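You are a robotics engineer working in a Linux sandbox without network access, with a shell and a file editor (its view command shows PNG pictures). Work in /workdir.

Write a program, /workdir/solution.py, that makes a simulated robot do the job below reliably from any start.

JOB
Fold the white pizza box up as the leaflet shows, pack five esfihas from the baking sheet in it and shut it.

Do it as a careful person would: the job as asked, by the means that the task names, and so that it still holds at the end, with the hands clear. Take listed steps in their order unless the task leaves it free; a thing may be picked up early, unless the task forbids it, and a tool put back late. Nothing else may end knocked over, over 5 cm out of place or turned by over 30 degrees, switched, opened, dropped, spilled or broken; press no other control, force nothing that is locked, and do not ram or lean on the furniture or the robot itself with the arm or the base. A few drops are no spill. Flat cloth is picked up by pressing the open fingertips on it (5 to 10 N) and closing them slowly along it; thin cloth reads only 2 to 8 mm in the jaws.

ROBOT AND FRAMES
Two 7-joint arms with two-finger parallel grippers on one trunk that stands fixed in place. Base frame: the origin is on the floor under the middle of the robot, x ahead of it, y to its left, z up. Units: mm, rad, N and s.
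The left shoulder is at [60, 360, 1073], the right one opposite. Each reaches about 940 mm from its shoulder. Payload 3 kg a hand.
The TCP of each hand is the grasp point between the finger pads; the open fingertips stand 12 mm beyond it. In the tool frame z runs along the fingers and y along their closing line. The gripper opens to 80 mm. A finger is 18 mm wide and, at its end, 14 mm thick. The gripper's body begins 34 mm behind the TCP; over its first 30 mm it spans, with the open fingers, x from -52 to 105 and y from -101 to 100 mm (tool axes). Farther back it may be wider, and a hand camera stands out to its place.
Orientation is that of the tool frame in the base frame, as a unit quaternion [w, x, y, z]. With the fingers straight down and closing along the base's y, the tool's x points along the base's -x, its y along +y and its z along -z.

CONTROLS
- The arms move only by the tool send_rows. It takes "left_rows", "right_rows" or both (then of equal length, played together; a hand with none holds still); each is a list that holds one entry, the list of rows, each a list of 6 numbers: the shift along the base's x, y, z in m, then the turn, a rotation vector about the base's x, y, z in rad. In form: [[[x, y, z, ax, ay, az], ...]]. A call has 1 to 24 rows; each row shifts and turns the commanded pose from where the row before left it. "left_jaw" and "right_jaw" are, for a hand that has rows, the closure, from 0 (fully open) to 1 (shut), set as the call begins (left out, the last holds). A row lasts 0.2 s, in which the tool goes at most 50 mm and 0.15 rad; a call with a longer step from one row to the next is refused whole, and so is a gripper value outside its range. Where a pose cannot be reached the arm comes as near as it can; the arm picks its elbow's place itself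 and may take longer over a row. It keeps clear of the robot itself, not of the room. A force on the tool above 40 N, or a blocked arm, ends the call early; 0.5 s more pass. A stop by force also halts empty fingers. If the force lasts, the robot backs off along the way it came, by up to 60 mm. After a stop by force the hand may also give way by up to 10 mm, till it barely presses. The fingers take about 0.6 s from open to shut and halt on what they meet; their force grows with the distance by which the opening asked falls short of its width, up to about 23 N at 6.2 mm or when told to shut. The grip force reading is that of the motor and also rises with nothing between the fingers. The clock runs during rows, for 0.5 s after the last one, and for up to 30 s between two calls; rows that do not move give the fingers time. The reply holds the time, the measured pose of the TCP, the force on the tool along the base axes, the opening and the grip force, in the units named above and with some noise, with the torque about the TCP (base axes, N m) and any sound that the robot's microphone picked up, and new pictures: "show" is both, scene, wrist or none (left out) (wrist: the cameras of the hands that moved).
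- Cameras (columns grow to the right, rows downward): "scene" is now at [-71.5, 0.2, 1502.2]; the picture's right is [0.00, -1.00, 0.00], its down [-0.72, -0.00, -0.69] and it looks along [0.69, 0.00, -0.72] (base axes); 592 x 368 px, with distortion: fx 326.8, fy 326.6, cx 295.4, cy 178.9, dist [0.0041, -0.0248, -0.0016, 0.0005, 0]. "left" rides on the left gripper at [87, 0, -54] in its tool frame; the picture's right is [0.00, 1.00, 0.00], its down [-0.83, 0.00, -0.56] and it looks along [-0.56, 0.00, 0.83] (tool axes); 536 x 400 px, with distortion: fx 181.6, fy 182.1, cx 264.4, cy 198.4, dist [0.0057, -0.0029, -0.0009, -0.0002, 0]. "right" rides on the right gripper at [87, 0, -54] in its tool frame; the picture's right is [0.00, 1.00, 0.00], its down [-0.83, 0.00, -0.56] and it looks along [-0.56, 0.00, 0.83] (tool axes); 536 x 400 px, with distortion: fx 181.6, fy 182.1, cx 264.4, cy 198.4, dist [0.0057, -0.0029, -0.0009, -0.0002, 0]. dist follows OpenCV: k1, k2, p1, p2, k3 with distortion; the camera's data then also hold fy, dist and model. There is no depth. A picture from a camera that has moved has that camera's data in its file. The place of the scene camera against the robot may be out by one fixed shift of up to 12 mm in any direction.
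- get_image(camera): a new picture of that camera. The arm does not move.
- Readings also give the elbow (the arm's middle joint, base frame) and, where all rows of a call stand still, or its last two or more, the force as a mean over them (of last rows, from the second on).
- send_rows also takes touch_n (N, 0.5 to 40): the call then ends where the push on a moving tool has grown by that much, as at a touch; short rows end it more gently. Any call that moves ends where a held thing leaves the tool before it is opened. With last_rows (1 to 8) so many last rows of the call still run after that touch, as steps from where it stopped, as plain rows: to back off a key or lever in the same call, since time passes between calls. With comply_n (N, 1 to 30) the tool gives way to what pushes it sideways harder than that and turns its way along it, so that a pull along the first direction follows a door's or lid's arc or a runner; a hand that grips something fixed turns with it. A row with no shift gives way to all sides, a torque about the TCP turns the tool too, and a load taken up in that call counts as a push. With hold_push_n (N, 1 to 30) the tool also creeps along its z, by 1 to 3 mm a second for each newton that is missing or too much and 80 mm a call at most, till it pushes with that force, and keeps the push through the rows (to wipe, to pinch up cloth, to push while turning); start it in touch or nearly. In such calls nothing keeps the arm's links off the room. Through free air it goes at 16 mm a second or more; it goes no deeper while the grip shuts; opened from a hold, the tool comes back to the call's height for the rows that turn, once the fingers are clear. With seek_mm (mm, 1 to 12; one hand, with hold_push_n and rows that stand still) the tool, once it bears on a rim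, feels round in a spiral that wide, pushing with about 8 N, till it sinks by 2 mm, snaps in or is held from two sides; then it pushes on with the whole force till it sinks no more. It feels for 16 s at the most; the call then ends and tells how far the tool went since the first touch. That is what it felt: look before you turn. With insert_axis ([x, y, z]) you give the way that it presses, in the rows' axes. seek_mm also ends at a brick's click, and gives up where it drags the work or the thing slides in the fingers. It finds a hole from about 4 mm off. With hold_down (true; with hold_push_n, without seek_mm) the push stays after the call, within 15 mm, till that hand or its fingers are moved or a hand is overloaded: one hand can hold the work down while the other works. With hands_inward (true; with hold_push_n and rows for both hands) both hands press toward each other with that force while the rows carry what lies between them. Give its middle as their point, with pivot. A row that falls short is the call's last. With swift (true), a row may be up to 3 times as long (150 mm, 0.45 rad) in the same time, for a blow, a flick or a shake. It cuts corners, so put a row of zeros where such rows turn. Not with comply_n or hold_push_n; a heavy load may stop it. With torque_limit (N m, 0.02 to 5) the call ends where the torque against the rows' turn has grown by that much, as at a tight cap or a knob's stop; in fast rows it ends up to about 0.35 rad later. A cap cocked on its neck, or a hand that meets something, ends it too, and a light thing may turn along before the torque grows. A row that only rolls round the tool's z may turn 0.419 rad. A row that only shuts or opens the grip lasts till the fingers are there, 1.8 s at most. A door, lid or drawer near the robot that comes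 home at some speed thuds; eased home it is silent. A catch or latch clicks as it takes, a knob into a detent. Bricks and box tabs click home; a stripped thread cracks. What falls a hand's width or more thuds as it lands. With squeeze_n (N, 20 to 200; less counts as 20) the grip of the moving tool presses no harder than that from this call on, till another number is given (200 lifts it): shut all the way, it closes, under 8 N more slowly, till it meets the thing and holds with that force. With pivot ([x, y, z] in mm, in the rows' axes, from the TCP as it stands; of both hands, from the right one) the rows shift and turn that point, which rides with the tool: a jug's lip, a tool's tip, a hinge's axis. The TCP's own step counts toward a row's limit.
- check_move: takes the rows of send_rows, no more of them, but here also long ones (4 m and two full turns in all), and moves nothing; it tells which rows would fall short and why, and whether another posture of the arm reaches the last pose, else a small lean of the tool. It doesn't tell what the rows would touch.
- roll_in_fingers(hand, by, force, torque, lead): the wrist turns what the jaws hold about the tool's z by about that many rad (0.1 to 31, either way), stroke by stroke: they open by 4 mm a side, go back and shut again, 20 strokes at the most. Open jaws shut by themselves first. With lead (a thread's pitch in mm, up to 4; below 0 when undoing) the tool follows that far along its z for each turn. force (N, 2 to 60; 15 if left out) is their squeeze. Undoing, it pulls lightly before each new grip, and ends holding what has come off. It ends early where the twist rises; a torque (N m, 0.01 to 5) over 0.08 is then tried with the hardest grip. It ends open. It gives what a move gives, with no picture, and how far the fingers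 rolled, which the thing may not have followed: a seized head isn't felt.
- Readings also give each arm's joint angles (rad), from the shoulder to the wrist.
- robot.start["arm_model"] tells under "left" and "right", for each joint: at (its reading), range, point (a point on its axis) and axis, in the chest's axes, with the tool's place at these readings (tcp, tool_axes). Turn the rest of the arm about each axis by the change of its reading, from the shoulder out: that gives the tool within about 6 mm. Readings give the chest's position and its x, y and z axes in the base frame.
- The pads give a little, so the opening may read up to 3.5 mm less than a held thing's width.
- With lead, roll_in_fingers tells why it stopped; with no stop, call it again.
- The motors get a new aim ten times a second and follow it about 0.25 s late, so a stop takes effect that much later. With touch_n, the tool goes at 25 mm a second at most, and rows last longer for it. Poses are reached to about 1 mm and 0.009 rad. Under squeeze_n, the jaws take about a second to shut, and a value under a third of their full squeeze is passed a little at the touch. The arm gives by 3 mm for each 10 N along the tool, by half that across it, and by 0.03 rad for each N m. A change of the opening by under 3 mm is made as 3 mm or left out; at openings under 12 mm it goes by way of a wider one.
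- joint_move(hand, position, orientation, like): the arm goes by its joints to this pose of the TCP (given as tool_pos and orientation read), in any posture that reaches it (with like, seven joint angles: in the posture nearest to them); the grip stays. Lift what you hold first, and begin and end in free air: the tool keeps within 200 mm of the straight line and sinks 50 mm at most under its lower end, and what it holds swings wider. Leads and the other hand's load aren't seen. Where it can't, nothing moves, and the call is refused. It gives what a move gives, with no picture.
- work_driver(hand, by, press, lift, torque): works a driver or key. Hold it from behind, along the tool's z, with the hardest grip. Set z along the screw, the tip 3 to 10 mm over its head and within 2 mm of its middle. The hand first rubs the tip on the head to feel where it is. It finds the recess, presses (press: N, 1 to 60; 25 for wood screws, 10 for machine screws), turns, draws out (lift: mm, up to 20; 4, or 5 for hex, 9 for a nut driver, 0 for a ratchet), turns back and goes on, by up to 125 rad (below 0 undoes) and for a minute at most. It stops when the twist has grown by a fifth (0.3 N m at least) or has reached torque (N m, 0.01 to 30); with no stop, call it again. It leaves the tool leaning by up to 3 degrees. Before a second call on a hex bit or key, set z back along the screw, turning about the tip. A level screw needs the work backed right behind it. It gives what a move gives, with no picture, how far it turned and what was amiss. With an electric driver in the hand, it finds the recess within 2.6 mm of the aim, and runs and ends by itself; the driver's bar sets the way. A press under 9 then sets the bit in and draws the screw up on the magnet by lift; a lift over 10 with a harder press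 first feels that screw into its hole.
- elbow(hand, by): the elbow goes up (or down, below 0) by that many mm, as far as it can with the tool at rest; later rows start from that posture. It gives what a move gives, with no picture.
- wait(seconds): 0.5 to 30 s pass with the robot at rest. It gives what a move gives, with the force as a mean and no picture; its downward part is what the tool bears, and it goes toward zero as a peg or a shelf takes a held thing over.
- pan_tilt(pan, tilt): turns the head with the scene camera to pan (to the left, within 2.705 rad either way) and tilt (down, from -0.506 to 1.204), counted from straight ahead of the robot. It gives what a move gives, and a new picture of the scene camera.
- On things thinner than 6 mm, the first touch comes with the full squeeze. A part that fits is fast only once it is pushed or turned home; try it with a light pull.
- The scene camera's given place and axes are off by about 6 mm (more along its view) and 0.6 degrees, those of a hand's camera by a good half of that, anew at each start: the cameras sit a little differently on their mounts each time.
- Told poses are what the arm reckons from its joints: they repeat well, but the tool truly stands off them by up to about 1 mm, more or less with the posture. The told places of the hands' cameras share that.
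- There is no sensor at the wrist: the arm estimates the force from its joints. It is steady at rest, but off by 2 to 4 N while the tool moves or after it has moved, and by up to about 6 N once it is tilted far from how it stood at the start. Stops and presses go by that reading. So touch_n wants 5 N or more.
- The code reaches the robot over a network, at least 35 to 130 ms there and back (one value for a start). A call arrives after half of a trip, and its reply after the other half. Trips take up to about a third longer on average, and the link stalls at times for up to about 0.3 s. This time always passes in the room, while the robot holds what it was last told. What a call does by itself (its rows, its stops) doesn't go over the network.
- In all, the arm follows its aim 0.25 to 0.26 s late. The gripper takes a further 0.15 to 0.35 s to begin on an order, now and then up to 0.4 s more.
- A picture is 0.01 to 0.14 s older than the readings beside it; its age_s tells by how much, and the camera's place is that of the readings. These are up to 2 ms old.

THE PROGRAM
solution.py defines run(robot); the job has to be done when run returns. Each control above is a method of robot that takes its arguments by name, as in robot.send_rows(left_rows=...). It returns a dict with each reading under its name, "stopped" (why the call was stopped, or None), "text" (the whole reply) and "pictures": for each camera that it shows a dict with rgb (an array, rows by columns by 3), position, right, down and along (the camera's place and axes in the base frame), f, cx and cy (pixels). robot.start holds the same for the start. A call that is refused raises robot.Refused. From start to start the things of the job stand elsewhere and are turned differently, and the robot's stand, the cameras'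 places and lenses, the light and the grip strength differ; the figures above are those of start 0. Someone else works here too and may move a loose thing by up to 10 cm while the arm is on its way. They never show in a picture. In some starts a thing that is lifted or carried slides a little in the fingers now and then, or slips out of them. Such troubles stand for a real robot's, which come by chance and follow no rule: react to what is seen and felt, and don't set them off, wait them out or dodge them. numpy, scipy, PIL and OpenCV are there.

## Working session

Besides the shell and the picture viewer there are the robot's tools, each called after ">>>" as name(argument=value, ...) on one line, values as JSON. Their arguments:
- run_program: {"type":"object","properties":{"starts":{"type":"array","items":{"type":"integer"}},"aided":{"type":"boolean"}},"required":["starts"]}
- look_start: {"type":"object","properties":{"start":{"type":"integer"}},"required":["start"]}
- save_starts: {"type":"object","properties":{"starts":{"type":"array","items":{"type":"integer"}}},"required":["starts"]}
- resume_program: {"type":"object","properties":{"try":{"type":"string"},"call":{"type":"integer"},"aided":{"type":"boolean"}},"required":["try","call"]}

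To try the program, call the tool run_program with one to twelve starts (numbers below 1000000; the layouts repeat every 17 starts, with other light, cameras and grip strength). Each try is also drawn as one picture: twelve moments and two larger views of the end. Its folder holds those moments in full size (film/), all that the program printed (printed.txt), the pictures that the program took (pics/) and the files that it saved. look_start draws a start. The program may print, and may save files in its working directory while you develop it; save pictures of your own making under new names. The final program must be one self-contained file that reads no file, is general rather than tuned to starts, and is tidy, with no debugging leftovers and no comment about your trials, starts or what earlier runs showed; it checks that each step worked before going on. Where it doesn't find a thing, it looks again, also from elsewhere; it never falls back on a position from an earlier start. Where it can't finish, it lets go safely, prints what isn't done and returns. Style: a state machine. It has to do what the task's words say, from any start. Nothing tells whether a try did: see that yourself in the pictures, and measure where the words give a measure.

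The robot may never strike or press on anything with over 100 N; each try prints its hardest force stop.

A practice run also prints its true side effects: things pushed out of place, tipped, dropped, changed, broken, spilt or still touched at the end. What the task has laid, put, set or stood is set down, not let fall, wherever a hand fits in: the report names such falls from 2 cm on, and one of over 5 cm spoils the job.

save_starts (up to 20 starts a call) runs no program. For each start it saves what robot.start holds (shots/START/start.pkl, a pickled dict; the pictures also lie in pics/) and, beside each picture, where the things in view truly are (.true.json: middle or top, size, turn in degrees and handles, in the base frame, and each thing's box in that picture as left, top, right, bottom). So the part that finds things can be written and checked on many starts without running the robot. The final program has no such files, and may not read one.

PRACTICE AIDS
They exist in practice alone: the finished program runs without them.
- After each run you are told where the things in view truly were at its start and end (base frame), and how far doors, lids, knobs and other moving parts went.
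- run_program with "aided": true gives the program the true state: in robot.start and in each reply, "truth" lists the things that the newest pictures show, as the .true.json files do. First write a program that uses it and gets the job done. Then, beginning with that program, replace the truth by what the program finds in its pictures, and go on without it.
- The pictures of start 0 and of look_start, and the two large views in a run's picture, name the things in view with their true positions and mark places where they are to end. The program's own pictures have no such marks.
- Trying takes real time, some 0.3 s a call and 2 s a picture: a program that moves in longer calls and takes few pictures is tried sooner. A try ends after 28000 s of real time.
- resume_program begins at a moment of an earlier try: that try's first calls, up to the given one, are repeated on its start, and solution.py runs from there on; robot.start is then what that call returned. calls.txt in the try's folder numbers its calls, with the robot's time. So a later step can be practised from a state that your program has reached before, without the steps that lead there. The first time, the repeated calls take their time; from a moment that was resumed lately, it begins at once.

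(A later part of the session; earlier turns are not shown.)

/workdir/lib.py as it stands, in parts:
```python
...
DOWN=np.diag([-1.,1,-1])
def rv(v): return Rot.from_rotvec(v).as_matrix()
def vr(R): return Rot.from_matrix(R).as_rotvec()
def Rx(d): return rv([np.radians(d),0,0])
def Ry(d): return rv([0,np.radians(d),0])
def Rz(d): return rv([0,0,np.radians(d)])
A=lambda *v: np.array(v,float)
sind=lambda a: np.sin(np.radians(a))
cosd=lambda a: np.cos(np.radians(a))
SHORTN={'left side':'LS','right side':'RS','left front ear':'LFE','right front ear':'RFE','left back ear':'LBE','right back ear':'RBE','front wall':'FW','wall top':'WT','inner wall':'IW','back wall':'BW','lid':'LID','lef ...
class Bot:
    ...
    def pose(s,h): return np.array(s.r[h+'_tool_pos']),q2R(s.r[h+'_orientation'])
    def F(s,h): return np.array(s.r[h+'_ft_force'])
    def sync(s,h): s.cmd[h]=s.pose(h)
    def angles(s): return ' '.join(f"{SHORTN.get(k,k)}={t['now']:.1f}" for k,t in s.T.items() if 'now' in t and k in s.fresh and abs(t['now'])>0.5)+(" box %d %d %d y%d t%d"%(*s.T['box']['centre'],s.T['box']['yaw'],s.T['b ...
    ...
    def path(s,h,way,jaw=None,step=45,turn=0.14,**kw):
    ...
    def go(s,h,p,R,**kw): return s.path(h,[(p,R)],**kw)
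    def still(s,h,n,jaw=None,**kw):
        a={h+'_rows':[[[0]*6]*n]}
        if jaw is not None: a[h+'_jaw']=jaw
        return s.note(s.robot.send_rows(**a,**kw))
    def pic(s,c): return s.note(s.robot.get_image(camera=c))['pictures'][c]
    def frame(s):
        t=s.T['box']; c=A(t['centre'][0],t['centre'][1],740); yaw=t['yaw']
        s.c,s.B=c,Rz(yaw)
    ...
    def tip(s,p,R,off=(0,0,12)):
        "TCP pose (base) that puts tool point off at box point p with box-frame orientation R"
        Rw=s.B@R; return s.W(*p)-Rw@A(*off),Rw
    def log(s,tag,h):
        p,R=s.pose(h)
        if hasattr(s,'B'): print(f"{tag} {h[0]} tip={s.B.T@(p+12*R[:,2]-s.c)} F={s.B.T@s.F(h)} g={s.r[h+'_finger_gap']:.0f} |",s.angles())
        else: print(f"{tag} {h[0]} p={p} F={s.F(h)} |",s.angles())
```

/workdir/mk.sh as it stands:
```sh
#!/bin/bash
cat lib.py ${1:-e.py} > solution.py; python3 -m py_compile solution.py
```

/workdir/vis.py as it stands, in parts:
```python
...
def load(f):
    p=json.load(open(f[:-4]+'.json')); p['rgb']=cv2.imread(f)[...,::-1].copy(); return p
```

>>> run_program(starts=[13], aided=true)

```text
start 13: the program ran to its end; ended at 20 s after 20 calls; force stops 1, the hardest at 40 N; side effects: none; picture: runs/024_start13/film.png
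truly, at the start (base frame, mm): white pizza box middle [590.0, 247.0, 741.0], turned -6.0 degrees; esfiha middle [684.0, -195.0, 753.0], turned 75.0 degrees; white pizza box inside top [590.0, 249.0, 743.0], turned -6.0 degrees; esfiha middle [604.0, -242.0, 753.0], turned 5.0 degrees; esfiha middle [589.0, -78.0, 753.0], turned -75.0 degrees; esfiha middle [596.0, -160.0, 753.0], turned 145.0 degrees; esfiha middle [676.0, -110.0, 753.0], turned -145.0 degrees; white pizza box back wall middle [603.0, 369.0, 741.0], turned to -0.0 degrees (shut 90.0, open 0.0); white pizza box left side middle [473.0, 260.0, 741.0], turned to 0.0 degrees (shut 90.0, open 0.0); baking sheet middle [638.0, -156.0, 745.0], turned 5.0 degrees; white pizza box right side middle [706.0, 234.0, 741.0], turned to 0.0 degrees (shut 90.0, open 0.0); white pizza box left back ear middle [487.0, 381.0, 741.0], turned to 0.0 degrees (shut 90.0, open 0.0); white pizza box front wall middle [576.0, 126.0, 741.0], turned to -0.0 degrees (shut 90.0, open 0.0); white pizza box right back ear middle [719.0, 355.0, 741.0], turned to 0.0 degrees (shut 90.0, open 0.0); white pizza box wall top middle [573.0, 102.0, 741.0], turned to 0.0 degrees (shut 90.0, open 0.0); white pizza box left front ear middle [460.0, 137.0, 741.0], turned to 0.0 degrees (shut 90.0, open 0.0)
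truly, at the end (base frame, mm): white pizza box middle [592.0, 247.0, 742.0], turned -7.0 degrees; esfiha middle [684.0, -195.0, 753.0], turned 75.0 degrees; white pizza box inside top [592.0, 249.0, 743.0], turned -7.0 degrees; esfiha middle [604.0, -242.0, 753.0], turned 5.0 degrees; esfiha middle [589.0, -78.0, 753.0], turned -75.0 degrees; esfiha middle [596.0, -160.0, 753.0], turned 145.0 degrees; esfiha middle [676.0, -110.0, 753.0], turned -145.0 degrees; white pizza box left lid wing middle [512.0, 500.0, 742.0], turned to 0.4 degrees (shut 90.0, open 0.0); white pizza box lid middle [619.0, 485.0, 741.0], turned to 0.0 degrees (shut 90.0, open 0.0); white pizza box lid flap middle [632.0, 597.0, 742.0], turned to 0.1 degrees (shut 90.0, open 0.0); white pizza box left back ear middle [490.0, 381.0, 742.0], turned to 0.0 degrees (shut 90.0, open 0.0); white pizza box back wall middle [606.0, 369.0, 742.0], turned to -0.0 degrees (shut 90.0, open 0.0); white pizza box right lid wing middle [727.0, 475.0, 742.0], turned to 0.1 degrees (shut 90.0, open 0.0); white pizza box right back ear middle [722.0, 354.0, 742.0], turned to 0.0 degrees (shut 90.0, open 0.0); white pizza box left side middle [475.0, 261.0, 742.0], turned to 0.0 degrees (shut 90.0, open 0.0); white pizza box right side middle [708.0, 234.0, 742.0], turned to -0.0 degrees (shut 90.0, open 0.0)
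truly, parts that move: white pizza box back wall turns from 90 (shut) to 0 (open) degrees: -0 at the start, -0 to -0 on the way, -0 at the end; white pizza box left side turns from 90 (shut) to 0 (open) degrees: 0 at the start, 0 to 0 on the way, 0 at the end; white pizza box right side turns from 90 (shut) to 0 (open) degrees: 0 at the start, 0 to 0 on the way, -0 at the end; white pizza box left back ear turns from 90 (shut) to 0 (open) degrees: 0 at the start, 0 to 0 on the way, 0 at the end; white pizza box front wall turns from 90 (shut) to 0 (open) degrees: -0 at the start, -0 to -0 on the way, -0 at the end; white pizza box right back ear turns from 90 (shut) to 0 (open) degrees: 0 at the start, 0 to 0 on the way, 0 at the end; white pizza box wall top turns from 90 (shut) to 0 (open) degrees: 0 at the start, 0 to 0 on the way, 0 at the end; white pizza box left front ear turns from 90 (shut) to 0 (open) degrees: 0 at the start, 0 to 0 on the way, 0 at the end
press G=80.0/0.1 l tip=[-89.7 249.1   1.6] F=[-8.2 -3.8 24.9] g=80 |  box 590 247 742 y-6 t0
close 72 G=71.8/0.0 l tip=[-88.6 249.9   1.8] F=[-1.  -0.5  4.3] g=72 |  box 589 248 742 y-6 t0
close 66 G=65.9/0.1 l tip=[-88.8 249.9   1.7] F=[-1.4 -0.5  3.9] g=66 |  box 591 247 742 y-7 t0
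th 5 phi 0 g 66.0 G=65.9/0.2 l tip=[-89.6 250.    3. ] F=[0.3 0.1 1. ] g=66 |  box 591 247 741 y-7 t0
th 10 phi 2 g 66.0 G=65.9/0.1 l tip=[-89.7 250.2   4.7] F=[-0.8 -1.1  1.1] g=66 |  box 591 247 741 y-7 t0
th 20 phi 6 g 66.0 G=65.9/0.1 l tip=[-88.4 249.9   8. ] F=[-1.2 -0.6  0.5] g=66 |  box 591 247 742 y-7 t0
th 30 phi 10 g 66.0 G=65.9/0.0 l tip=[-87.6 250.3  11.2] F=[-0.7  0.5  1. ] g=66 |  box 591 247 741 y-7 t0
th 40 phi 14 g 61.4 G=61.6/0.1 l tip=[-85.8 249.6  14.1] F=[-1.   0.1  1.5] g=62 |  box 591 247 741 y-7 t0
th 50 phi 18 g 61.4 G=61.2/0.0 l tip=[-83.6 250.3  16.5] F=[-2.  -1.   4.2] g=61 |  box 591 247 742 y-7 t0
th 60 phi 22 g 55.8 G=55.4/0.1 l tip=[-81.5 249.9  18.3] F=[-1.7 -0.2  3. ] g=55 |  box 591 247 742 y-7 t0
th 70 phi 26 g 52.3 G=51.9/0.1 l tip=[-78.9 249.8  20.1] F=[-2.7 -0.1  3. ] g=52 |  box 592 247 742 y-7 t0
up G=52.3/0.0 l tip=[-79.7 250.1  30.6] F=[-0.5 -0.6 -1.4] g=52 |  box 592 247 742 y-7 t0
end G=80.0/0.0 l tip=[-78.6 250.2  79.6] F=[-0.6 -0.5 -0.7] g=80 |  box 592 247 742 y-7 t0
```

```bash
cd /workdir && sed -n 5,8p runs/024_start13/calls.txt | cut -c1-400; cat > e.py <<'E'
def run(robot):
    b=Bot(robot); b.frame(); h='left'
    O=A(-91.8,250,0); U=A(1,0,0); Z=A(0,0,1); w=32.2
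    R0=Rz(-90)@DOWN; V=np.cross(Z,U)   # rotation about V by +phi leans the top inward
    def hand(ui,zi,phi,g,corner):
        R=rv(V*np.radians(phi))@R0
        n=rv(V*np.radians(phi))@U
        return b.tip(O+U*ui+Z*zi-n*(g/2+corner),R)
    def s(): return '[%.1f g%.1f/%.0f F%.0f,%.0f%s]'%(b.T['left lid wing']['now'],b.r[h+'_finger_gap'],b.r[h+'_gripper_force'],*(b.B.T@b.F(h))[[0,2]],' STOP' if b.r['stopped'] else '')
    b.go(h,*hand(40,60,-1,80,0),jaw=0); b.pic('left')
    for de,dz,pre in ((-1,-4,6),(-2,-4,6),(-3,-4,6),(-2,-4,9),(-2,-6.5,9),(-2,-2,6)):
        b.frame(); c=b.T['left lid wing']['centre']; O[0]=(b.B.T@(A(*c)-b.c))[0]+16.1
        g=76; a=g-w-4
        b.go(h,*hand(a,12,de,g,0),jaw=1-g/80); b.still(h,2)
        b.go(h,*hand(a,2,de,g,0),step=5); out=s()
        # slide the hand inward till the pad is on the edge
        a+=4
        b.go(h,*hand(a+0.5,2,de,g,0),step=3); out+=s()
        b.go(h,*hand(a+0.5,dz,de,g,0),step=3); out+=s()
        g0=g; g=g0-pre
        b.still(h,3,jaw=1-g/80); out+=s()+'\n    '
        for th in (5,10,18,25):
            eu,ez=-w*cosd(th),w*sind(th)
            du=a+12-eu; D=np.hypot(du,ez); phi=np.degrees(np.arctan2(ez,du))+de
            gn=D-12
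            b.go(h,*hand(a+12,dz,phi,gn,12),jaw=1-g/80,step=5,turn=0.04); out+=s()
        print(de,dz,pre,out)
        p,R=b.cmd[h]
        b.go(h,p+A(0,0,25),R); b.still(h,3,jaw=0)
E
./mk.sh
```

```text
5 6.0 s send_rows
6 7.4 s send_rows
7 8.1 s send_rows
8 8.9 s send_rows
```

>>> run_program(starts=[13], aided=true)

```text
start 13: the program ran to its end; ended at 77 s after 74 calls; force stops 0; side effects: none; picture: runs/025_start13/film.png
truly, at the start (base frame, mm): white pizza box middle [590.0, 247.0, 741.0], turned -6.0 degrees; esfiha middle [684.0, -195.0, 753.0], turned 75.0 degrees; white pizza box inside top [590.0, 249.0, 743.0], turned -6.0 degrees; esfiha middle [604.0, -242.0, 753.0], turned 5.0 degrees; esfiha middle [589.0, -78.0, 753.0], turned -75.0 degrees; esfiha middle [596.0, -160.0, 753.0], turned 145.0 degrees; esfiha middle [676.0, -110.0, 753.0], turned -145.0 degrees; white pizza box back wall middle [603.0, 369.0, 741.0], turned to -0.0 degrees (shut 90.0, open 0.0); white pizza box left side middle [473.0, 260.0, 741.0], turned to 0.0 degrees (shut 90.0, open 0.0); baking sheet middle [638.0, -156.0, 745.0], turned 5.0 degrees; white pizza box right side middle [706.0, 234.0, 741.0], turned to 0.0 degrees (shut 90.0, open 0.0); white pizza box left back ear middle [487.0, 381.0, 741.0], turned to 0.0 degrees (shut 90.0, open 0.0); white pizza box front wall middle [576.0, 126.0, 741.0], turned to -0.0 degrees (shut 90.0, open 0.0); white pizza box right back ear middle [719.0, 355.0, 741.0], turned to 0.0 degrees (shut 90.0, open 0.0); white pizza box wall top middle [573.0, 102.0, 741.0], turned to 0.0 degrees (shut 90.0, open 0.0); white pizza box left front ear middle [460.0, 137.0, 741.0], turned to 0.0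 degrees (shut 90.0, open 0.0)
truly, at the end (base frame, mm): white pizza box middle [607.0, 242.0, 742.0], turned -10.0 degrees; esfiha middle [684.0, -195.0, 753.0], turned 75.0 degrees; white pizza box inside top [608.0, 244.0, 743.0], turned -10.0 degrees; esfiha middle [604.0, -242.0, 753.0], turned 5.0 degrees; esfiha middle [589.0, -78.0, 753.0], turned -75.0 degrees; esfiha middle [596.0, -160.0, 753.0], turned 145.0 degrees; esfiha middle [676.0, -110.0, 753.0], turned -145.0 degrees; white pizza box left lid wing middle [543.0, 499.0, 742.0], turned to 0.9 degrees (shut 90.0, open 0.0); white pizza box lid middle [648.0, 478.0, 741.0], turned to 0.0 degrees (shut 90.0, open 0.0); white pizza box left back ear middle [513.0, 382.0, 742.0], turned to 0.0 degrees (shut 90.0, open 0.0); white pizza box lid flap middle [668.0, 589.0, 742.0], turned to 0.2 degrees (shut 90.0, open 0.0); white pizza box back wall middle [628.0, 363.0, 742.0], turned to -0.0 degrees (shut 90.0, open 0.0); white pizza box right lid wing middle [755.0, 462.0, 742.0], turned to 0.1 degrees (shut 90.0, open 0.0); white pizza box right back ear middle [743.0, 342.0, 742.0], turned to 0.0 degrees (shut 90.0, open 0.0); white pizza box left side middle [492.0, 262.0, 742.0], turned to 0.1 degrees (shut 90.0, open 0.0); white pizza box right side middle [723.0, 222.0, 742.0], turned to 0.0 degrees (shut 90.0, open 0.0)
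truly, parts that move: white pizza box back wall turns from 90 (shut) to 0 (open) degrees: -0 at the start, -0.2 to -0 on the way, -0 at the end; white pizza box left side turns from 90 (shut) to 0 (open) degrees: 0 at the start, 0 to 0.1 on the way, 0.1 at the end; white pizza box right side turns from 90 (shut) to 0 (open) degrees: 0 at the start, 0 to 0 on the way, 0 at the end; white pizza box left back ear turns from 90 (shut) to 0 (open) degrees: 0 at the start, 0 to 0 on the way, 0 at the end; white pizza box front wall turns from 90 (shut) to 0 (open) degrees: -0 at the start, -0 to -0 on the way, -0 at the end; white pizza box right back ear turns from 90 (shut) to 0 (open) degrees: 0 at the start, 0 to 0 on the way, 0 at the end; white pizza box wall top turns from 90 (shut) to 0 (open) degrees: 0 at the start, 0 to 0 on the way, 0 at the end; white pizza box left front ear turns from 90 (shut) to 0 (open) degrees: 0 at the start, 0 to 0 on the way, 0 at the end
-1 -4 6 [0.0 g76.0/0 F-1,4][0.0 g75.7/0 F-2,5][0.1 g75.3/0 F-6,16][-0.0 g72.9/9 F-5,15]
    [3.3 g72.9/9 F-4,13][6.7 g72.9/9 F-4,12][11.9 g72.5/7 F-3,10][0.2 g70.2/0 F1,9]
-2 -4 6 [0.2 g76.0/0 F-2,6][0.2 g76.4/1 F-3,5][0.2 g76.4/1 F-9,19][0.7 g71.0/1 F-5,17]
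    [2.0 g71.0/1 F-5,14][3.5 g71.0/2 F-2,12][1.3 g69.8/0 F-2,12][1.3 g69.4/0 F-5,12]
-3 -4 6 [1.3 g76.4/1 F-2,7][1.3 g76.8/2 F-7,7][1.3 g76.8/3 F-8,20][1.4 g71.0/4 F-12,22]
    [1.0 g69.8/1 F-4,13][2.4 g69.8/0 F-4,11][1.5 g69.0/0 F-4,10][1.5 g69.0/0 F-5,10]
-2 -4 9 [1.5 g76.0/0 F-1,4][1.5 g75.7/0 F-1,3][1.5 g75.7/0 F-6,17][1.5 g67.9/3 F-4,16]
    [2.5 g67.9/3 F-3,13][5.1 g67.9/2 F-4,11][0.8 g66.7/0 F-1,10][0.8 g65.9/0 F-4,11]
-2 -6.5 9 [0.8 g76.0/1 F0,3][0.8 g76.0/1 F-2,4][0.8 g76.0/1 F-6,22][0.9 g67.9/2 F-4,21]
    [1.3 g67.5/2 F-7,18][4.2 g67.5/2 F-6,17][1.0 g66.3/0 F-4,16][1.0 g65.9/0 F-4,17]
-2 -2 6 [1.0 g76.0/0 F-0,3][0.9 g76.0/0 F-2,3][0.9 g76.0/0 F-5,12][1.1 g71.4/4 F-6,12]
    [2.7 g71.4/3 F-2,9][5.5 g71.4/3 F-3,8][0.9 g70.2/0 F-1,6][0.9 g69.4/0 F-2,7]
```

```bash
cd /workdir
cat > ik.py <<'E'
import pickle,numpy as np
from lib import *
from scipy.optimize import least_squares
S=pickle.load(open('shots/13/start.pkl','rb')); M=S['arm_model']
def chain(h):
    m=M[h]; J=m['joints'] if 'joints' in m else m
    return m,J
def fk(h,q):
    m,J=chain(h); R=np.eye(3); t=np.zeros(3); pts=[]
    for j,qi in zip(J,q):
        p=np.array(j['point']); pts.append(R@p+t)
        Rj=rv(np.array(j['axis'])*(qi-j['at'])); t=t+R@(p-Rj@p); R=R@Rj
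    c=np.array(S['chest position'])
    return R@np.array(m['tcp'])+t+c, R@np.array(m['tool_axes']).T, np.array(pts)+c
def ik(h,p,R,q0=None):
    m,J=chain(h); lo=np.array([j['range'][0] for j in J])+0.05; hi=np.array([j['range'][1] for j in J])-0.05
    q0=np.array([j['at'] for j in J]) if q0 is None else q0
    def f(q):
        pp,RR,_=fk(h,q); return np.r_[pp-p,200*vr(RR@R.T),0.3*(q-q0)]
    r=least_squares(f,np.clip(q0,lo+1e-3,hi-1e-3),bounds=(lo,hi),max_nfev=60)
    return np.linalg.norm(r.fun[:6]),r.x
if __name__=='__main__':
    print(M['left'].keys() if isinstance(M['left'],dict) else M['left'])
    m,J=chain('left'); print([j['range'] for j in J]); print(fk('left',[j['at'] for j in J])[:2])
E
python3 ik.py
```

```text
dict_keys(['at', 'range', 'point', 'axis', 'slides', 'tcp', 'tool_axes'])Traceback (most recent call last):
  File "/workdir/ik.py", line 24, in <module>
    m,J=chain('left'); print([j['range'] for j in J]); print(fk('left',[j['at'] for j in J])[:2])
                              ~^^^^^^^^^
TypeError: string indices must be integers, not 'str'
```

```bash
cd /workdir && python3 - <<'E'
import re
s=open('ik.py').read()
s=s.replace("m=M[h]; J=m['joints'] if 'joints' in m else m","m=M[h]; J=[dict(at=a,range=r,point=p,axis=x) for a,r,p,x in zip(m['at'],m['range'],m['point'],m['axis'])]")
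open('ik.py','w').write(s)
E
python3 ik.py; python3 - <<'E'
import sys; sys.path.insert(0,'/workdir')
import os; os.chdir('/workdir')
from ik import *
print(S['left_tool_pos'],S['left_orientation'])
# reach of the right hand as holder, vertical, cam toward -y
for y in (120,160,200,240,280):
    print(y,[ (x,int(ik('right',A(x,y,755),Rz(90)@DOWN)[0])) for x in (520,560,600,640,680)])
print('left near side', [(x,int(ik('left',A(x,290,752),Ry(-3)@Rz(-90)@DOWN)[0])) for x in (300,340,380,420)])
for lean in (-30,-45):
  print('left lean',lean,[(x,int(ik('left',A(x,450,890),Rx(40)@Ry(lean)@Rz(-90)@DOWN)[0]),int(ik('left',A(x,450,890),Rx(40)@Ry(lean)@Rz(90)@DOWN)[0])) for x in (380,420,460,500)])
for lean in (30,45):
  print('left lean',lean,[(x,int(ik('left',A(x,450,890),Rx(40)@Ry(lean)@Rz(-90)@DOWN)[0]),int(ik('left',A(x,450,890),Rx(40)@Ry(lean)@Rz(90)@DOWN)[0])) for x in (620,660,700,740)])
E
```

```text
dict_keys(['at', 'range', 'point', 'axis', 'slides', 'tcp', 'tool_axes'])
[[-2.86234, 2.86234], [-1.72788, 1.72788], [-2.86234, 2.86234], [0.10472, 3.03687], [-2.86234, 2.86234], [-0.57596, 3.12414], [-3.64774, 2.07694]]
(array([ 578. ,  277.5, 1060.1]), array([[-1.,  0., -0.],
       [ 0.,  1.,  0.],
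       [ 0.,  0., -1.]]))
[577.9, 277.7, 1060.0] [0.0, 0.0, 1.0, 0.0]
120 [(520, 0), (560, 0), (600, 0), (640, 0), (680, 0)]
160 [(520, 0), (560, 0), (600, 0), (640, 0), (680, 7)]
200 [(520, 0), (560, 0), (600, 0), (640, 5), (680, 26)]
240 [(520, 0), (560, 0), (600, 6), (640, 25), (680, 47)]
280 [(520, 0), (560, 9), (600, 28), (640, 47), (680, 68)]
left near side [(300, 0), (340, 0), (380, 0), (420, 0)]
left lean -30 [(380, 0, 61), (420, 0, 28), (460, 0, 0), (500, 0, 0)]
left lean -45 [(380, 0, 86), (420, 0, 50), (460, 0, 35), (500, 0, 30)]
left lean 30 [(620, 0, 0), (660, 0, 0), (700, 0, 0), (740, 0, 0)]
left lean 45 [(620, 0, 0), (660, 0, 0), (700, 4, 4), (740, 31, 31)]
```

```bash
cd /workdir && python3 - <<'E'
s=open('lib.py').read()
s=s.replace("'right lid wing':'RW'","'right lid wing':'RW','lid flap':'FL'")
s+='''    def local(s,h,off=(0,0,12)):
        p,R=s.pose(h); return s.B.T@(p+R@A(*off)-s.c)
    def all(s):
        for t in s.robot.check_move(left_rows=[[[0]*6]]).get('truth') or []:
            k=t['name'].replace('white pizza box','').strip() or 'box'; s.T[k]=t; s.fresh.add(k)
        return s.angles()
    def hold(s,h,p,R,n=25,jaw=0):
        s.go(h,*s.tip((p[0],p[1],70),R),jaw=jaw)
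        s.go(h,*s.tip((p[0],p[1],8),R))
        s.go(h,*s.tip((p[0],p[1],-3),R),touch_n=6,step=4)
        s.still(h,8,hold_push_n=n,hold_down=True); s.log('hold',h)
    def unhold(s,h,dz=80):
        p,R=s.pose(h); s.cmd[h]=(p-A(0,0,s.F(h)[2]/2.3),R)
        s.go(h,p+A(0,0,dz),R,step=25); s.sync(h)
Z=A(0,0,1)
'''
open('lib.py','w').write(s)
E
cat > steps.py <<'E'
RR=Rz(90)@DOWN; RL=Rz(-90)@DOWN
def side(b,s,over=13.5,pre=2.5):
    h='left'; U=A(-s,0,0); O=A(s*96.4,55,0); w=41.1
    R=Ry(3*s)@RL; off=(0,40*np.sign((R.T@(-U))[1]),12)
    P=lambda u,z: b.tip(O+U*u+Z*z,R,off)
    b.go(h,*P(-w-7,75),jaw=0); b.go(h,*P(-w-7,7))
    b.go(h,*P(-w-7,-4),touch_n=5,step=4); z0=b.local(h,off)[2]; b.log('table',h)
    b.go(h,*P(-w-7,z0+0.3))
    b.go(h,*P(-w+8,z0+0.3),touch_n=6,step=3); u0=(b.local(h,off)-O)@U; b.log('edge %.1f z0 %.1f'%(u0,z0),h)
    d=u0+w
    way=[P(d-w+pre,z0+0.3)]+[P(d-w*cosd(t)+pre,z0+0.3+w*sind(t)) for t in (5,12,20,28,36,44,50)]
    b.path(h,way,step=8); b.log('arc',h)
    b.go(h,*P(d+over,31.5),step=8); b.log('over',h)
    b.path(h,[P(d-12,31.5),P(d-14,75)],step=20); b.log('off',h)
def ear(b,h,sx,sy,ang=118):
    R0=RL if h=='left' else RR
    H=A(sx*96.4,sy*98.3,0); way=[]
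    for t in (-15,0,20,40,60,80,100,ang):
        e=A(-sx*sind(t),sy*cosd(t),0); n=A(sx*cosd(t),sy*sind(t),0)   # along the ear, outward normal
        c=H+e*34+n*(1.4+13.3*abs(n[0])+9*abs(n[1]))
        way.append(b.tip(c+Z*18,R0))
    p,R=way[0]
    b.go(h,p+A(0,0,60),R,jaw=1); b.go(h,p,R)
    b.path(h,way[1:],step=15); b.log('ear',h)
    p,R=way[-3]; b.path(h,[way[-2],way[-3],(p+A(0,0,60),R)],step=30); b.log('off',h)
E
cat > e.py <<'E'
def run(robot):
    b=Bot(robot); b.frame()
    b.go('left',*b.tip((-60,120,150),RL))
    b.hold('right',(0,-60),RR); b.frame()
    side(b,-1); print(b.all())
    side(b,1); print(b.all())
    ear(b,'left',1,1); ear(b,'left',-1,1); print(b.all())
    b.pic('scene')
E
echo 'cat lib.py steps.py e.py > solution.py' > mk.sh; ./mk.sh
```

```text
(no output)
```

>>> run_program(starts=[13], aided=true)

```text
start 13: the program ran to its end; ended at 48 s after 33 calls; force stops 0; side effects: esfiha box is still touched; picture: runs/026_start13/film.png
truly, at the start (base frame, mm): white pizza box middle [590.0, 247.0, 741.0], turned -6.0 degrees; esfiha middle [684.0, -195.0, 753.0], turned 75.0 degrees; white pizza box inside top [590.0, 249.0, 743.0], turned -6.0 degrees; esfiha middle [604.0, -242.0, 753.0], turned 5.0 degrees; esfiha middle [589.0, -78.0, 753.0], turned -75.0 degrees; esfiha middle [596.0, -160.0, 753.0], turned 145.0 degrees; esfiha middle [676.0, -110.0, 753.0], turned -145.0 degrees; white pizza box back wall middle [603.0, 369.0, 741.0], turned to -0.0 degrees (shut 90.0, open 0.0); white pizza box left side middle [473.0, 260.0, 741.0], turned to 0.0 degrees (shut 90.0, open 0.0); baking sheet middle [638.0, -156.0, 745.0], turned 5.0 degrees; white pizza box right side middle [706.0, 234.0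, 741.0], turned to 0.0 degrees (shut 90.0, open 0.0); white pizza box left back ear middle [487.0, 381.0, 741.0], turned to 0.0 degrees (shut 90.0, open 0.0); white pizza box front wall middle [576.0, 126.0, 741.0], turned to -0.0 degrees (shut 90.0, open 0.0); white pizza box right back ear middle [719.0, 355.0, 741.0], turned to 0.0 degrees (shut 90.0, open 0.0); white pizza box wall top middle [573.0, 102.0, 741.0], turned to 0.0 degrees (shut 90.0, open 0.0); white pizza box left front ear middle [460.0, 137.0, 741.0], turned to 0.0 degrees (shut 90.0, open 0.0)
truly, at the end (base frame, mm): white pizza box middle [590.0, 250.0, 741.0], turned -6.0 degrees; esfiha middle [684.0, -195.0, 753.0], turned 75.0 degrees; white pizza box inside top [590.0, 251.0, 743.0], turned -6.0 degrees; esfiha middle [604.0, -242.0, 753.0], turned 5.0 degrees; esfiha middle [589.0, -78.0, 753.0], turned -75.0 degrees; esfiha middle [596.0, -160.0, 753.0], turned 145.0 degrees; esfiha middle [676.0, -110.0, 753.0], turned -145.0 degrees; white pizza box front wall middle [577.0, 128.0, 741.0], turned to 0.0 degrees (shut 90.0, open 0.0); white pizza box wall top middle [575.0, 104.0, 742.0], turned to -0.0 degrees (shut 90.0, open 0.0); white pizza box left back ear middle [486.0, 383.0, 742.0], turned to 0.0 degrees (shut 90.0, open 0.0); white pizza box back wall middle [603.0, 371.0, 741.0], turned to 0.0 degrees (shut 90.0, open 0.0); white pizza box inner wall middle [573.0, 81.0, 742.0], turned to -0.0 degrees (shut 90.0, open 0.0); white pizza box right side middle [707.0, 238.0, 742.0], turned to 0.2 degrees (shut 90.0, open 0.0); white pizza box right front ear middle [694.0, 114.0, 742.0], turned to 0.0 degrees (shut 90.0, open 0.0); white pizza box left side middle [473.0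, 262.0, 741.0], turned to 0.0 degrees (shut 90.0, open 0.0); white pizza box left front ear middle [461.0, 138.0, 742.0], turned to 0.0 degrees (shut 90.0, open 0.0)
truly, parts that move: white pizza box back wall turns from 90 (shut) to 0 (open) degrees: -0 at the start, -0 to -0 on the way, 0 at the end; white pizza box left side turns from 90 (shut) to 0 (open) degrees: 0 at the start, 0 to 0 on the way, 0 at the end; white pizza box right side turns from 90 (shut) to 0 (open) degrees: 0 at the start, 0 to 1.4 on the way, 0.2 at the end; white pizza box left back ear turns from 90 (shut) to 0 (open) degrees: 0 at the start, 0 to 0 on the way, 0 at the end; white pizza box front wall turns from 90 (shut) to 0 (open) degrees: -0 at the start, -0 to -0 on the way, 0 at the end; white pizza box right back ear turns from 90 (shut) to 0 (open) degrees: 0 at the start, 0 to 0 on the way, 0 at the end; white pizza box wall top turns from 90 (shut) to 0 (open) degrees: 0 at the start, 0 to 0 on the way, -0 at the end; white pizza box left front ear turns from 90 (shut) to 0 (open) degrees: 0 at the start, 0 to 0 on the way, 0 at the end
hold r tip=[  1.3 -58.9   2.9] F=[-5.  -5.3 24.3] g=80 |  box 590 248 741 y-6 t0
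table l tip=[-104.7   54.8    3.2] F=[ 0.6 -0.4  0.7] g=80 |  box 591 248 741 y-6 t0
edge -45.2 z0 1.1 l tip=[-101.7   54.9    3.4] F=[-0.3 -0.6  0. ] g=80 |  box 591 248 741 y-6 t0
arc l tip=[-84.7  54.6  35. ] F=[-0.2  0.2 -0.8] g=80 |  box 591 248 741 y-6 t0
over l tip=[-48.   54.6  33.3] F=[-1.8 -0.3  0.6] g=80 |  box 591 248 741 y-6 t0
off l tip=[-75.1  55.5  76.7] F=[ 0.3 -1.3 -1.3] g=80 |  box 591 248 741 y-6 t0
 box 591 248 741 y-6 t0
table l tip=[104.5  54.5   3.2] F=[-0.3 -0.3  0.3] g=80 |  box 591 249 741 y-6 t0
edge -41.5 z0 1.1 l tip=[98.  55.1  3.2] F=[-0.4 -0.1 -0.1] g=80 | RS=1.4 box 590 249 741 y-6 t0
arc l tip=[80.9 56.  34.9] F=[ 0.  -1.1 -0.7] g=80 |  box 590 249 741 y-6 t0
over l tip=[43.7 55.1 34. ] F=[ 0.5 -0.8  0.3] g=80 |  box 590 250 741 y-6 t0
off l tip=[70.5 55.3 77.6] F=[ 1.  -1.1 -0.7] g=80 |  box 590 250 741 y-6 t0
 box 590 250 741 y-6 t0
ear l tip=[59.5 96.2 17.6] F=[ 0.5  0.1 -0.2] g=0 |  box 590 250 741 y-6 t0
off l tip=[ 65.1 117.5  78.3] F=[ 0.8 -1.  -0.9] g=0 |  box 590 250 741 y-6 t0
ear l tip=[-58.2  97.1  17.5] F=[ 0.3  0.3 -0.8] g=0 |  box 590 250 741 y-6 t0
off l tip=[-64.5 117.1  77.5] F=[-1.  -0.6 -0.2] g=0 |  box 590 250 741 y-6 t0
 box 590 250 741 y-6 t0
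```

```bash
cd /workdir && python3 - <<'E'
s=open('steps.py').read()
a=s.index("    b.go(h,*P(-w-7,z0+0.3))"); e=s.index("    b.go(h,*P(d+over")
s=s[:a]+'''    u=-w-4; z0+=0.1
    for i in range(10):
        b.go(h,*P(u,z0),step=3); f=-(b.B.T@b.F(h))@U; print('   u %.1f at %.1f z %.1f f %.1f fz %.1f'%(u,(b.local(h,off)-O)@U,b.local(h,off)[2],f,b.F(h)[2]))
        if f>pre-2: break
        u+=2.5 if f<4 else (pre-f)/4.5
    u0=(b.local(h,off)-O)@U; d=u0+w-0.5; pre=u-u0+0.5
    way=[P(d-w*cosd(t)+pre,z0+w*sind(t)) for t in (5,12,20,28,36,44,50)]
    b.path(h,way,step=8); b.log('arc',h)
'''+s[e:]
s=s.replace('pre=2.5','pre=12')
open('steps.py','w').write(s)
E
./mk.sh
```

```text
(no output)
```

>>> run_program(starts=[13], aided=true)

```text
start 13: the program ran to its end; ended at 55 s after 44 calls; force stops 0; side effects: esfiha box is still touched; picture: runs/027_start13/film.png
truly, at the start (base frame, mm): white pizza box middle [590.0, 247.0, 741.0], turned -6.0 degrees; esfiha middle [684.0, -195.0, 753.0], turned 75.0 degrees; white pizza box inside top [590.0, 249.0, 743.0], turned -6.0 degrees; esfiha middle [604.0, -242.0, 753.0], turned 5.0 degrees; esfiha middle [589.0, -78.0, 753.0], turned -75.0 degrees; esfiha middle [596.0, -160.0, 753.0], turned 145.0 degrees; esfiha middle [676.0, -110.0, 753.0], turned -145.0 degrees; white pizza box back wall middle [603.0, 369.0, 741.0], turned to -0.0 degrees (shut 90.0, open 0.0); white pizza box left side middle [473.0, 260.0, 741.0], turned to 0.0 degrees (shut 90.0, open 0.0); baking sheet middle [638.0, -156.0, 745.0], turned 5.0 degrees; white pizza box right side middle [706.0, 234.0, 741.0], turned to 0.0 degrees (shut 90.0, open 0.0); white pizza box left back ear middle [487.0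, 381.0, 741.0], turned to 0.0 degrees (shut 90.0, open 0.0); white pizza box front wall middle [576.0, 126.0, 741.0], turned to -0.0 degrees (shut 90.0, open 0.0); white pizza box right back ear middle [719.0, 355.0, 741.0], turned to 0.0 degrees (shut 90.0, open 0.0); white pizza box wall top middle [573.0, 102.0, 741.0], turned to 0.0 degrees (shut 90.0, open 0.0); white pizza box left front ear middle [460.0, 137.0, 741.0], turned to 0.0 degrees (shut 90.0, open 0.0)
truly, at the end (base frame, mm): white pizza box middle [591.0, 250.0, 741.0], turned -6.0 degrees; esfiha middle [684.0, -195.0, 753.0], turned 75.0 degrees; white pizza box inside top [591.0, 252.0, 743.0], turned -6.0 degrees; esfiha middle [604.0, -242.0, 753.0], turned 5.0 degrees; esfiha middle [589.0, -78.0, 753.0], turned -75.0 degrees; esfiha middle [596.0, -160.0, 753.0], turned 145.0 degrees; esfiha middle [676.0, -110.0, 753.0], turned -145.0 degrees; white pizza box front wall middle [578.0, 128.0, 742.0], turned to 0.0 degrees (shut 90.0, open 0.0); white pizza box wall top middle [576.0, 105.0, 742.0], turned to -0.0 degrees (shut 90.0, open 0.0); white pizza box left back ear middle [487.0, 383.0, 742.0], turned to 0.0 degrees (shut 90.0, open 0.0); white pizza box back wall middle [603.0, 372.0, 741.0], turned to 0.0 degrees (shut 90.0, open 0.0); white pizza box inner wall middle [573.0, 81.0, 742.0], turned to -0.0 degrees (shut 90.0, open 0.0); white pizza box right side middle [707.0, 238.0, 741.0], turned to 0.0 degrees (shut 90.0, open 0.0); white pizza box right front ear middle [694.0, 115.0, 742.0], turned to 0.0 degrees (shut 90.0, open 0.0); white pizza box left side middle [474.0, 262.0, 741.0], turned to 0.0 degrees (shut 90.0, open 0.0); white pizza box left front ear middle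 [462.0, 139.0, 742.0], turned to 0.0 degrees (shut 90.0, open 0.0)
truly, parts that move: white pizza box back wall turns from 90 (shut) to 0 (open) degrees: -0 at the start, -0 to 0.1 on the way, 0 at the end; white pizza box left side turns from 90 (shut) to 0 (open) degrees: 0 at the start, 0 to 0 on the way, 0 at the end; white pizza box right side turns from 90 (shut) to 0 (open) degrees: 0 at the start, 0 to 1.4 on the way, 0 at the end; white pizza box left back ear turns from 90 (shut) to 0 (open) degrees: 0 at the start, 0 to 0 on the way, 0 at the end; white pizza box front wall turns from 90 (shut) to 0 (open) degrees: -0 at the start, -0 to -0 on the way, 0 at the end; white pizza box right back ear turns from 90 (shut) to 0 (open) degrees: 0 at the start, 0 to 0 on the way, 0 at the end; white pizza box wall top turns from 90 (shut) to 0 (open) degrees: 0 at the start, 0 to 0 on the way, -0 at the end; white pizza box left front ear turns from 90 (shut) to 0 (open) degrees: 0 at the start, 0 to 0 on the way, 0 at the end
hold r tip=[  1.3 -58.9   2.9] F=[-5.  -5.3 24.3] g=80 |  box 590 248 741 y-6 t0
table l tip=[-104.7   54.8    3.2] F=[ 0.6 -0.4  0.7] g=80 |  box 591 248 741 y-6 t0
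   u -45.1 at -45.1 z 1.1 f 0.2 fz 0.3
   u -42.6 at -42.6 z 1.1 f 0.6 fz 0.2
   u -40.1 at -40.1 z 1.1 f 1.5 fz -0.8
   u -37.6 at -39.2 z 1.0 f 4.3 fz -0.3
   u -35.9 at -38.5 z 0.9 f 6.2 fz 1.1
   u -34.6 at -37.9 z 0.9 f 9.0 fz 1.7
   u -33.9 at -37.4 z 0.8 f 9.7 fz 2.7
   u -33.4 at -37.1 z 0.9 f 10.3 fz 3.0
arc l tip=[-74.9  54.2  34.4] F=[-0.3 -1.  -1.5] g=80 |  box 594 248 741 y-7 t0
over l tip=[-39.5  55.1  33. ] F=[-1.6 -1.   0.5] g=80 |  box 594 248 741 y-7 t0
off l tip=[-66.6  54.7  76.8] F=[ 0.4  0.3 -0.4] g=80 |  box 594 248 741 y-7 t0
 box 594 248 741 y-7 t0
table l tip=[105.   54.6   3.2] F=[ 0.1 -0.2  1.1] g=80 |  box 594 249 741 y-7 t0
   u -45.1 at -45.9 z 1.4 f 3.6 fz 0.6
   u -42.6 at -44.2 z 1.4 f 7.2 fz 0.4
   u -41.5 at -43.3 z 1.5 f 7.7 fz 0.4
   u -40.6 at -43.0 z 1.5 f 8.8 fz 0.1
   u -39.9 at -42.9 z 1.6 f 8.9 fz 0.1
   u -39.2 at -41.9 z 1.9 f 9.8 fz -0.2
   u -38.7 at -41.4 z 2.1 f 10.8 fz -0.5
arc l tip=[80.1 55.6 34.9] F=[-0.5  0.5 -1.2] g=80 |  box 590 250 741 y-6 t0
over l tip=[43.  55.3 32.8] F=[ 0.4 -0.1 -0.4] g=80 |  box 590 250 741 y-6 t0
off l tip=[71.3 55.6 76.2] F=[-0.1 -0.7 -0.1] g=80 |  box 591 250 741 y-6 t0
 box 591 250 741 y-6 t0
ear l tip=[59.1 96.5 17.4] F=[ 0.7  0.7 -0.5] g=0 |  box 591 250 741 y-6 t0
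off l tip=[ 64.9 117.1  77.3] F=[ 0.7 -0.   0.7] g=0 |  box 591 250 741 y-6 t0
ear l tip=[-59.1  96.5  17.3] F=[0.8 1.2 0.7] g=0 |  box 591 250 741 y-6 t0
off l tip=[-65.8 117.5  76.7] F=[ 0.4 -0.7 -0.6] g=0 |  box 591 250 741 y-6 t0
 box 591 250 741 y-6 t0
```

```bash
cd /workdir && ls runs; ls runs/020_start13 runs/016_start13; for r in 016 018 019 020; do echo == $r; head -c 1500 runs/${r}_start13/printed.txt; done
```

```text
002_start0
003_start0
004_start0
005_start0
006_start0
007_start0
008_start0
009_start0
010_start0
011_start0
012_start13
013_start13
014_start13
015_start13
016_start13
017_start13
018_start13
019_start13
020_start13
021_start13
022_start13
023_start13
024_start13
025_start13
026_start13
027_start13
runs/016_start13:
calls.txt
film
film.png
printed.txt
solution.py

runs/020_start13:
calls.txt
film
film.png
printed.txt
solution.py
== 016
r r tip=[  0.8 -53.9   6.6] F=[ 2.3 -2.7 22.8] g=80 | LS=17.0 FW=0.8 RFE=0.8 box 513 218 741 y-11 t0
[-134.3   48.8    5.6]
-130,8 l tip=[-91.7  50.   15.1] F=[-10.1   2.9  -4.5] g=80 | LS=21.1 FW=0.9 RFE=0.8 box 515 218 741 y-12 t0
-126,10 l tip=[-88.2  50.9  16.4] F=[-13.3   4.7  -3.1] g=80 | LS=23.9 FW=0.9 RFE=0.8 box 517 217 741 y-13 t0
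-120,14 l tip=[-83.7  51.4  21.4] F=[-16.1   6.7   0.1] g=80 | LS=32.1 FW=0.9 RFE=0.8 box 519 216 741 y-13 t0
-115,18 l tip=[-78.9  51.8  26. ] F=[-17.    6.7   4. ] g=80 | LS=40.0 FW=0.8 RFE=0.8 box 520 215 741 y-14 t0
-115 l tip=[-77.4  51.4  28. ] F=[-12.2   5.9   1.6] g=80 | LS=43.7 FW=0.8 RFE=0.8 box 520 215 741 y-14 t0
   back l tip=[-87.3  49.2  20.5] F=[-0.3 -0.8 -1.6] g=80 | LS=23.4 FW=0.8 RFE=0.8 box 519 216 741 y-13 t0
-108 l tip=[-72.6  51.9  29. ] F=[-18.    6.4   6. ] g=80 | LS=38.9 FW=0.8 RFE=0.8 box 524 211 741 y-17 t0
   back l tip=[-86.9  49.1  29. ] F=[-0.1  0.7 -0.5] g=80 | LS=17.8 FW=0.8 RFE=0.8 box 522 212 741 y-17 t0
-100 l tip=[-57.4  48.9  29.5] F=[-0.7 -0.1 -0.6] g=80 | LS=17.8 FW=0.8 RFE=0.8 box 522 212 741 y-17 t0
   back l tip=[-87.5  49.5  29.6] F=[ 0.1 -0.2  0.6] g=80 | LS=17.8 FW=0.8 RFE=0.7 box 522 212 741 y-17 t0
-92 l tip=[-49.   48.7  29.4] F=[ 0.1 -0.6 -0.1] g=80 | LS=17.8 FW=0.8 RFE=0.7 box 522 212 741 y-17 t0
   back l tip=[-83.6  48.7  29.3] F=[ 1.1  0.6 -0.2] g=80 | LS=17.8 FW=0.8 RFE=0.7 box 522 212 741 y-17 t0
-84 l tip=[-41.2  48.9  29. ] F=[-1.8 -0.2 -0.3] g=80 | LS=17.8 FW=0.8 RFE=0.7 box 522 2== 018
r r tip=[  1.1 -54.2   6.7] F=[-5.1 -5.  26.6] g=80 |  box 508 220 741 y-10 t0
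pad 0.7 [-136.3   44.8    0.8] [-3.1 -1.  -1.6] 0.4 [509.0, 220.0, 741.0]
   up1.5 [-136.3   45.1    1.4] [-3.2 -1.8 -2.4] 1.2 [509.0, 220.0, 741.0]
   up3 [-136.1   45.1    2.8] [-4.   0.  -2.7] 2.9 [509.0, 220.0, 741.0]
   up6 [-135.4   45.3    5.2] [-4.2  0.4 -3.7] 5.8 [509.0, 220.0, 741.0]
pad -0.5 [-137.3   45.    -0.6] [-3.5 -0.3  0.3] 0.6 [509.0, 220.0, 741.0]
   up1.5 [-137.1   44.8   -0. ] [-4.2  1.9  0.1] 1.3 [509.0, 220.0, 741.0]
   up3 [-136.7   45.4    1.1] [-5.7  1.4 -1.3] 3.0 [510.0, 220.0, 741.0]
   up6 [-135.8   45.8    4.4] [-5.4  0.9 -3. ] 7.3 [510.0, 220.0, 741.0]
pad -2 [-137.3   45.5   -2.5] [-4.6  0.3 -1.8] 0.6 [510.0, 220.0, 741.0]
   up1.5 [-137.    45.5   -0.9] [-5.5  0.8 -3.2] 2.8 [510.0, 220.0, 741.0]
   up3 [-136.7   45.     0.5] [-6.2  1.1 -4.1] 4.4 [510.0, 220.0, 741.0]
   up6 [-136.3   45.8    2.5] [-6.9  0.1 -5.2] 7.3 [511.0, 220.0, 741.0]
pad -3.5 [-137.5   44.9   -3.4] [-5.2 -0.1 -0.7] 1.0 [511.0, 220.0, 741.0]
   up1.5 [-137.4   45.    -2.8] [-4.7 -0.3 -1. ] 1.0 [511.0, 220.0, 741.0]
   up3 [-137.4   45.2   -1.5] [-5.5  2.5 -1.7] 2.1 [511.0, 220.0, 741.0]
   up6 [-137.3   45.4    1. ] [-7.4  0.9 -2.8] 5.8 [511.0, 220.0, 741.0]
== 019
r r tip=[  1.1 -54.2   6.7] F=[-5.  -4.9 26.7] g=80 |  box 508 220 741 y-10 t0
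touch [146.2  44.5   1. ] [ 0.1 -1.1 -1. ] 0.2 [508.0, 220.0, 741.0]
pad 1.0376355758138516 [134.8  46.    0.8] [ 1.6 -1.2  0.3] 0.3 [505.0, 220.0, 741.0]
   up1.5 [133.6  45.5   1.8] [ 1.1 -1.5  0. ] 0.5 [504.0, 220.0, 741.0]
   up3 [133.5  45.3   3.4] [ 0.6 -1.8  0.2] 0.5 [504.0, 220.0, 741.0]
   up6 [132.1  45.6   6.2] [ 0.5 -1.5  0. ] 0.5 [504.0, 220.0, 741.0]
touch [146.8  45.5   0.9] [ 0.1 -0.3  1. ] 0.5 [504.0, 220.0, 741.0]
pad 1.5471080167256788 [134.2  45.    0.9] [ 0.9 -1.4  0. ] 0.4 [501.0, 221.0, 742.0]
   up1.5 [133.5  45.8   2.8] [ 1.1 -1.4 -0.4] 0.4 [500.0, 221.0, 741.0]
   up3 [132.9  45.5   4. ] [ 1.  -1.3 -0.7] 0.4 [500.0, 222.0, 741.0]
   up6 [131.8  45.3   6.8] [ 0.2 -1.9 -0.5] 0.4 [500.0, 222.0, 741.0]
touch [145.8  45.3   1.5] [ 0.1 -0.6  0. ] 0.4 [500.0, 222.0, 741.0]
pad 1.5308836972981226 [134.7  44.8   1.8] [ 1.3 -1.2 -0.7] 0.4 [498.0, 222.0, 741.0]
   up1.5 [134.1  44.7   2.6] [ 0.3 -1.4 -1. ] 0.4 [497.0, 223.0, 741.0]
   up3 [133.8  44.8   4.2] [ 0.5 -1.1 -0.9] 0.4 [497.0, 223.0, 741.0]
   up6 [132.6  45.1   8. ] [ 0.  -0.7 -0.8] 0.4 [497.0, 223.0, 741.0]
== 020
above [146.2  44.5  19.8] [-0.7  1.1  0.4] 0.2 [508.0, 220.0, 741.0] hold [-3.1 -0.7 16.4]
touch [146.6  44.4   0.9] [-1.4  0.3  1.5] 0.2 [508.0, 220.0, 741.0] hold [-0.5  1.1  2.1]
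held [146.4  45.    0.9] [-0.5 -0.5 -0.1] 0.2 [510.0, 223.0, 741.0] hold [-2.3 -5.8 19.3]
pad 0.8988734852700873 [136.9  47.    0.9] [10.3  2.5 -0.5] 0.2 [509.0, 224.0, 741.0] hold [-3.4 -4.6 19.6]
   up1.5 [136.1  47.6   2. ] [ 9.9  3.7 -1.1] 1.7 [508.0, 224.0, 741.0] hold [-3.9 -5.9 18.9]
   up3 [135.9  47.8   2.6] [ 9.8  3.9 -2.1] 3.0 [508.0, 224.0, 741.0] hold [-3.9 -5.6 18.8]
   up6 [134.6  48.4   5.6] [11.7  5.3 -2.8] 7.0 [507.0, 224.0, 741.0] hold [-5.5 -5.2 19.6]
above [145.1  45.6  18.6] [-0.3 -0.7  0.9] 0.8 [508.0, 225.0, 741.0] hold [-4.5 -3.9 19.5]
touch [146.1  45.    1. ] [-0.8 -1.6  0.6] 0.8 [508.0, 225.0, 741.0] hold [-4.2 -3.3 18.8]
held [145.3  45.6   0.8] [-0.4 -1.7  1.5] 0.8 [508.0, 225.0, 741.0] hold [-3.8 -3.2 20.6]
pad 1.8258686200321563 [136.8  45.7   2.7] [ 6.3 -0.1  0.2] 2.1 [508.0, 225.0, 741.0] hold [-3.9 -2.9 20.4]
   up1.5 [136.1  46.1   4. ] [ 7.4  0.6 -1.8] 3.8 [508.0, 225.0, 741.0] hold [-4.  -2.6 20.3]
   up3 [136.   46.3   5.2] [ 8.1  1.8 -2.4] 5.7 [508.0, 225.0, 741.0] hold [-4.3 -3.  20.7]
   up6 [131.8  44.9   8. ] [ 0.1 -0.3 -0.8] 0.3 [508.0, 226.0, 741.0] hold [-3.8 -2.8 20.1]
```

```bash
cd /workdir && cat > e.py <<'E'
def run(robot):
    b=Bot(robot); b.frame(); h='left'
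    b.go('left',*b.tip((-60,120,150),RL))
    b.hold('right',(0,-45),RR,n=28); b.frame()
    s=-1; U=A(-s,0,0); O=A(s*96.4,50,0); w=41.1
    z0=None
    for lean,step,pre,dz in ((3,1,8,0),(3,2,8,0),(3,4,8,0),(3,1,5,0),(3,1,11,0),(3,2,8,-1),(6,2,8,0)):
        b.frame()
        R=Ry(lean*s)@RL; off=(0,40*np.sign((R.T@(-U))[1]),12)
        P=lambda u,z: b.tip(O+U*u+Z*z,R,off)
        f=lambda: b.B.T@b.F(h)
        b.go(h,*P(-w-7,20),jaw=0); b.go(h,*P(-w-7,7))
        b.go(h,*P(-w-7,-4),touch_n=5,step=4); z0=b.local(h,off)[2]+dz
        u=-w-4; b.go(h,*P(u,z0),step=3); f0=f()
        for i in range(10):
            u+=2.5 if -(f()-f0)@U<2.5 else (pre+(f()-f0)@U)/3.5
            b.go(h,*P(u,z0),step=3)
            if -(f()-f0)@U>pre-1: break
        q=b.local(h,off); u0=(q-O)@U; d=u0+w-0.5; pr=u-u0+0.5
        out='lean %d step %d pre %d: z %.1f pr %.1f F %.1f %.1f |'%(lean,step,pre,q[2],pr,*(f()-f0)[[0,2]])
        for ts in ((3,),(6,9),(13,17),(21,25)):
            b.path(h,[P(d-w*cosd(t)+pr,z0+w*sind(t)) for t in ts],step=step)
            out+=' %d:%.1f (%.1f,%.1f)'%(ts[-1],b.T['left side']['now'],*(f()-f0)[[0,2]])
        print(out,b.angles())
        b.go(h,*P(-w-9,20))
E
./mk.sh
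```

```text
(no output)
```

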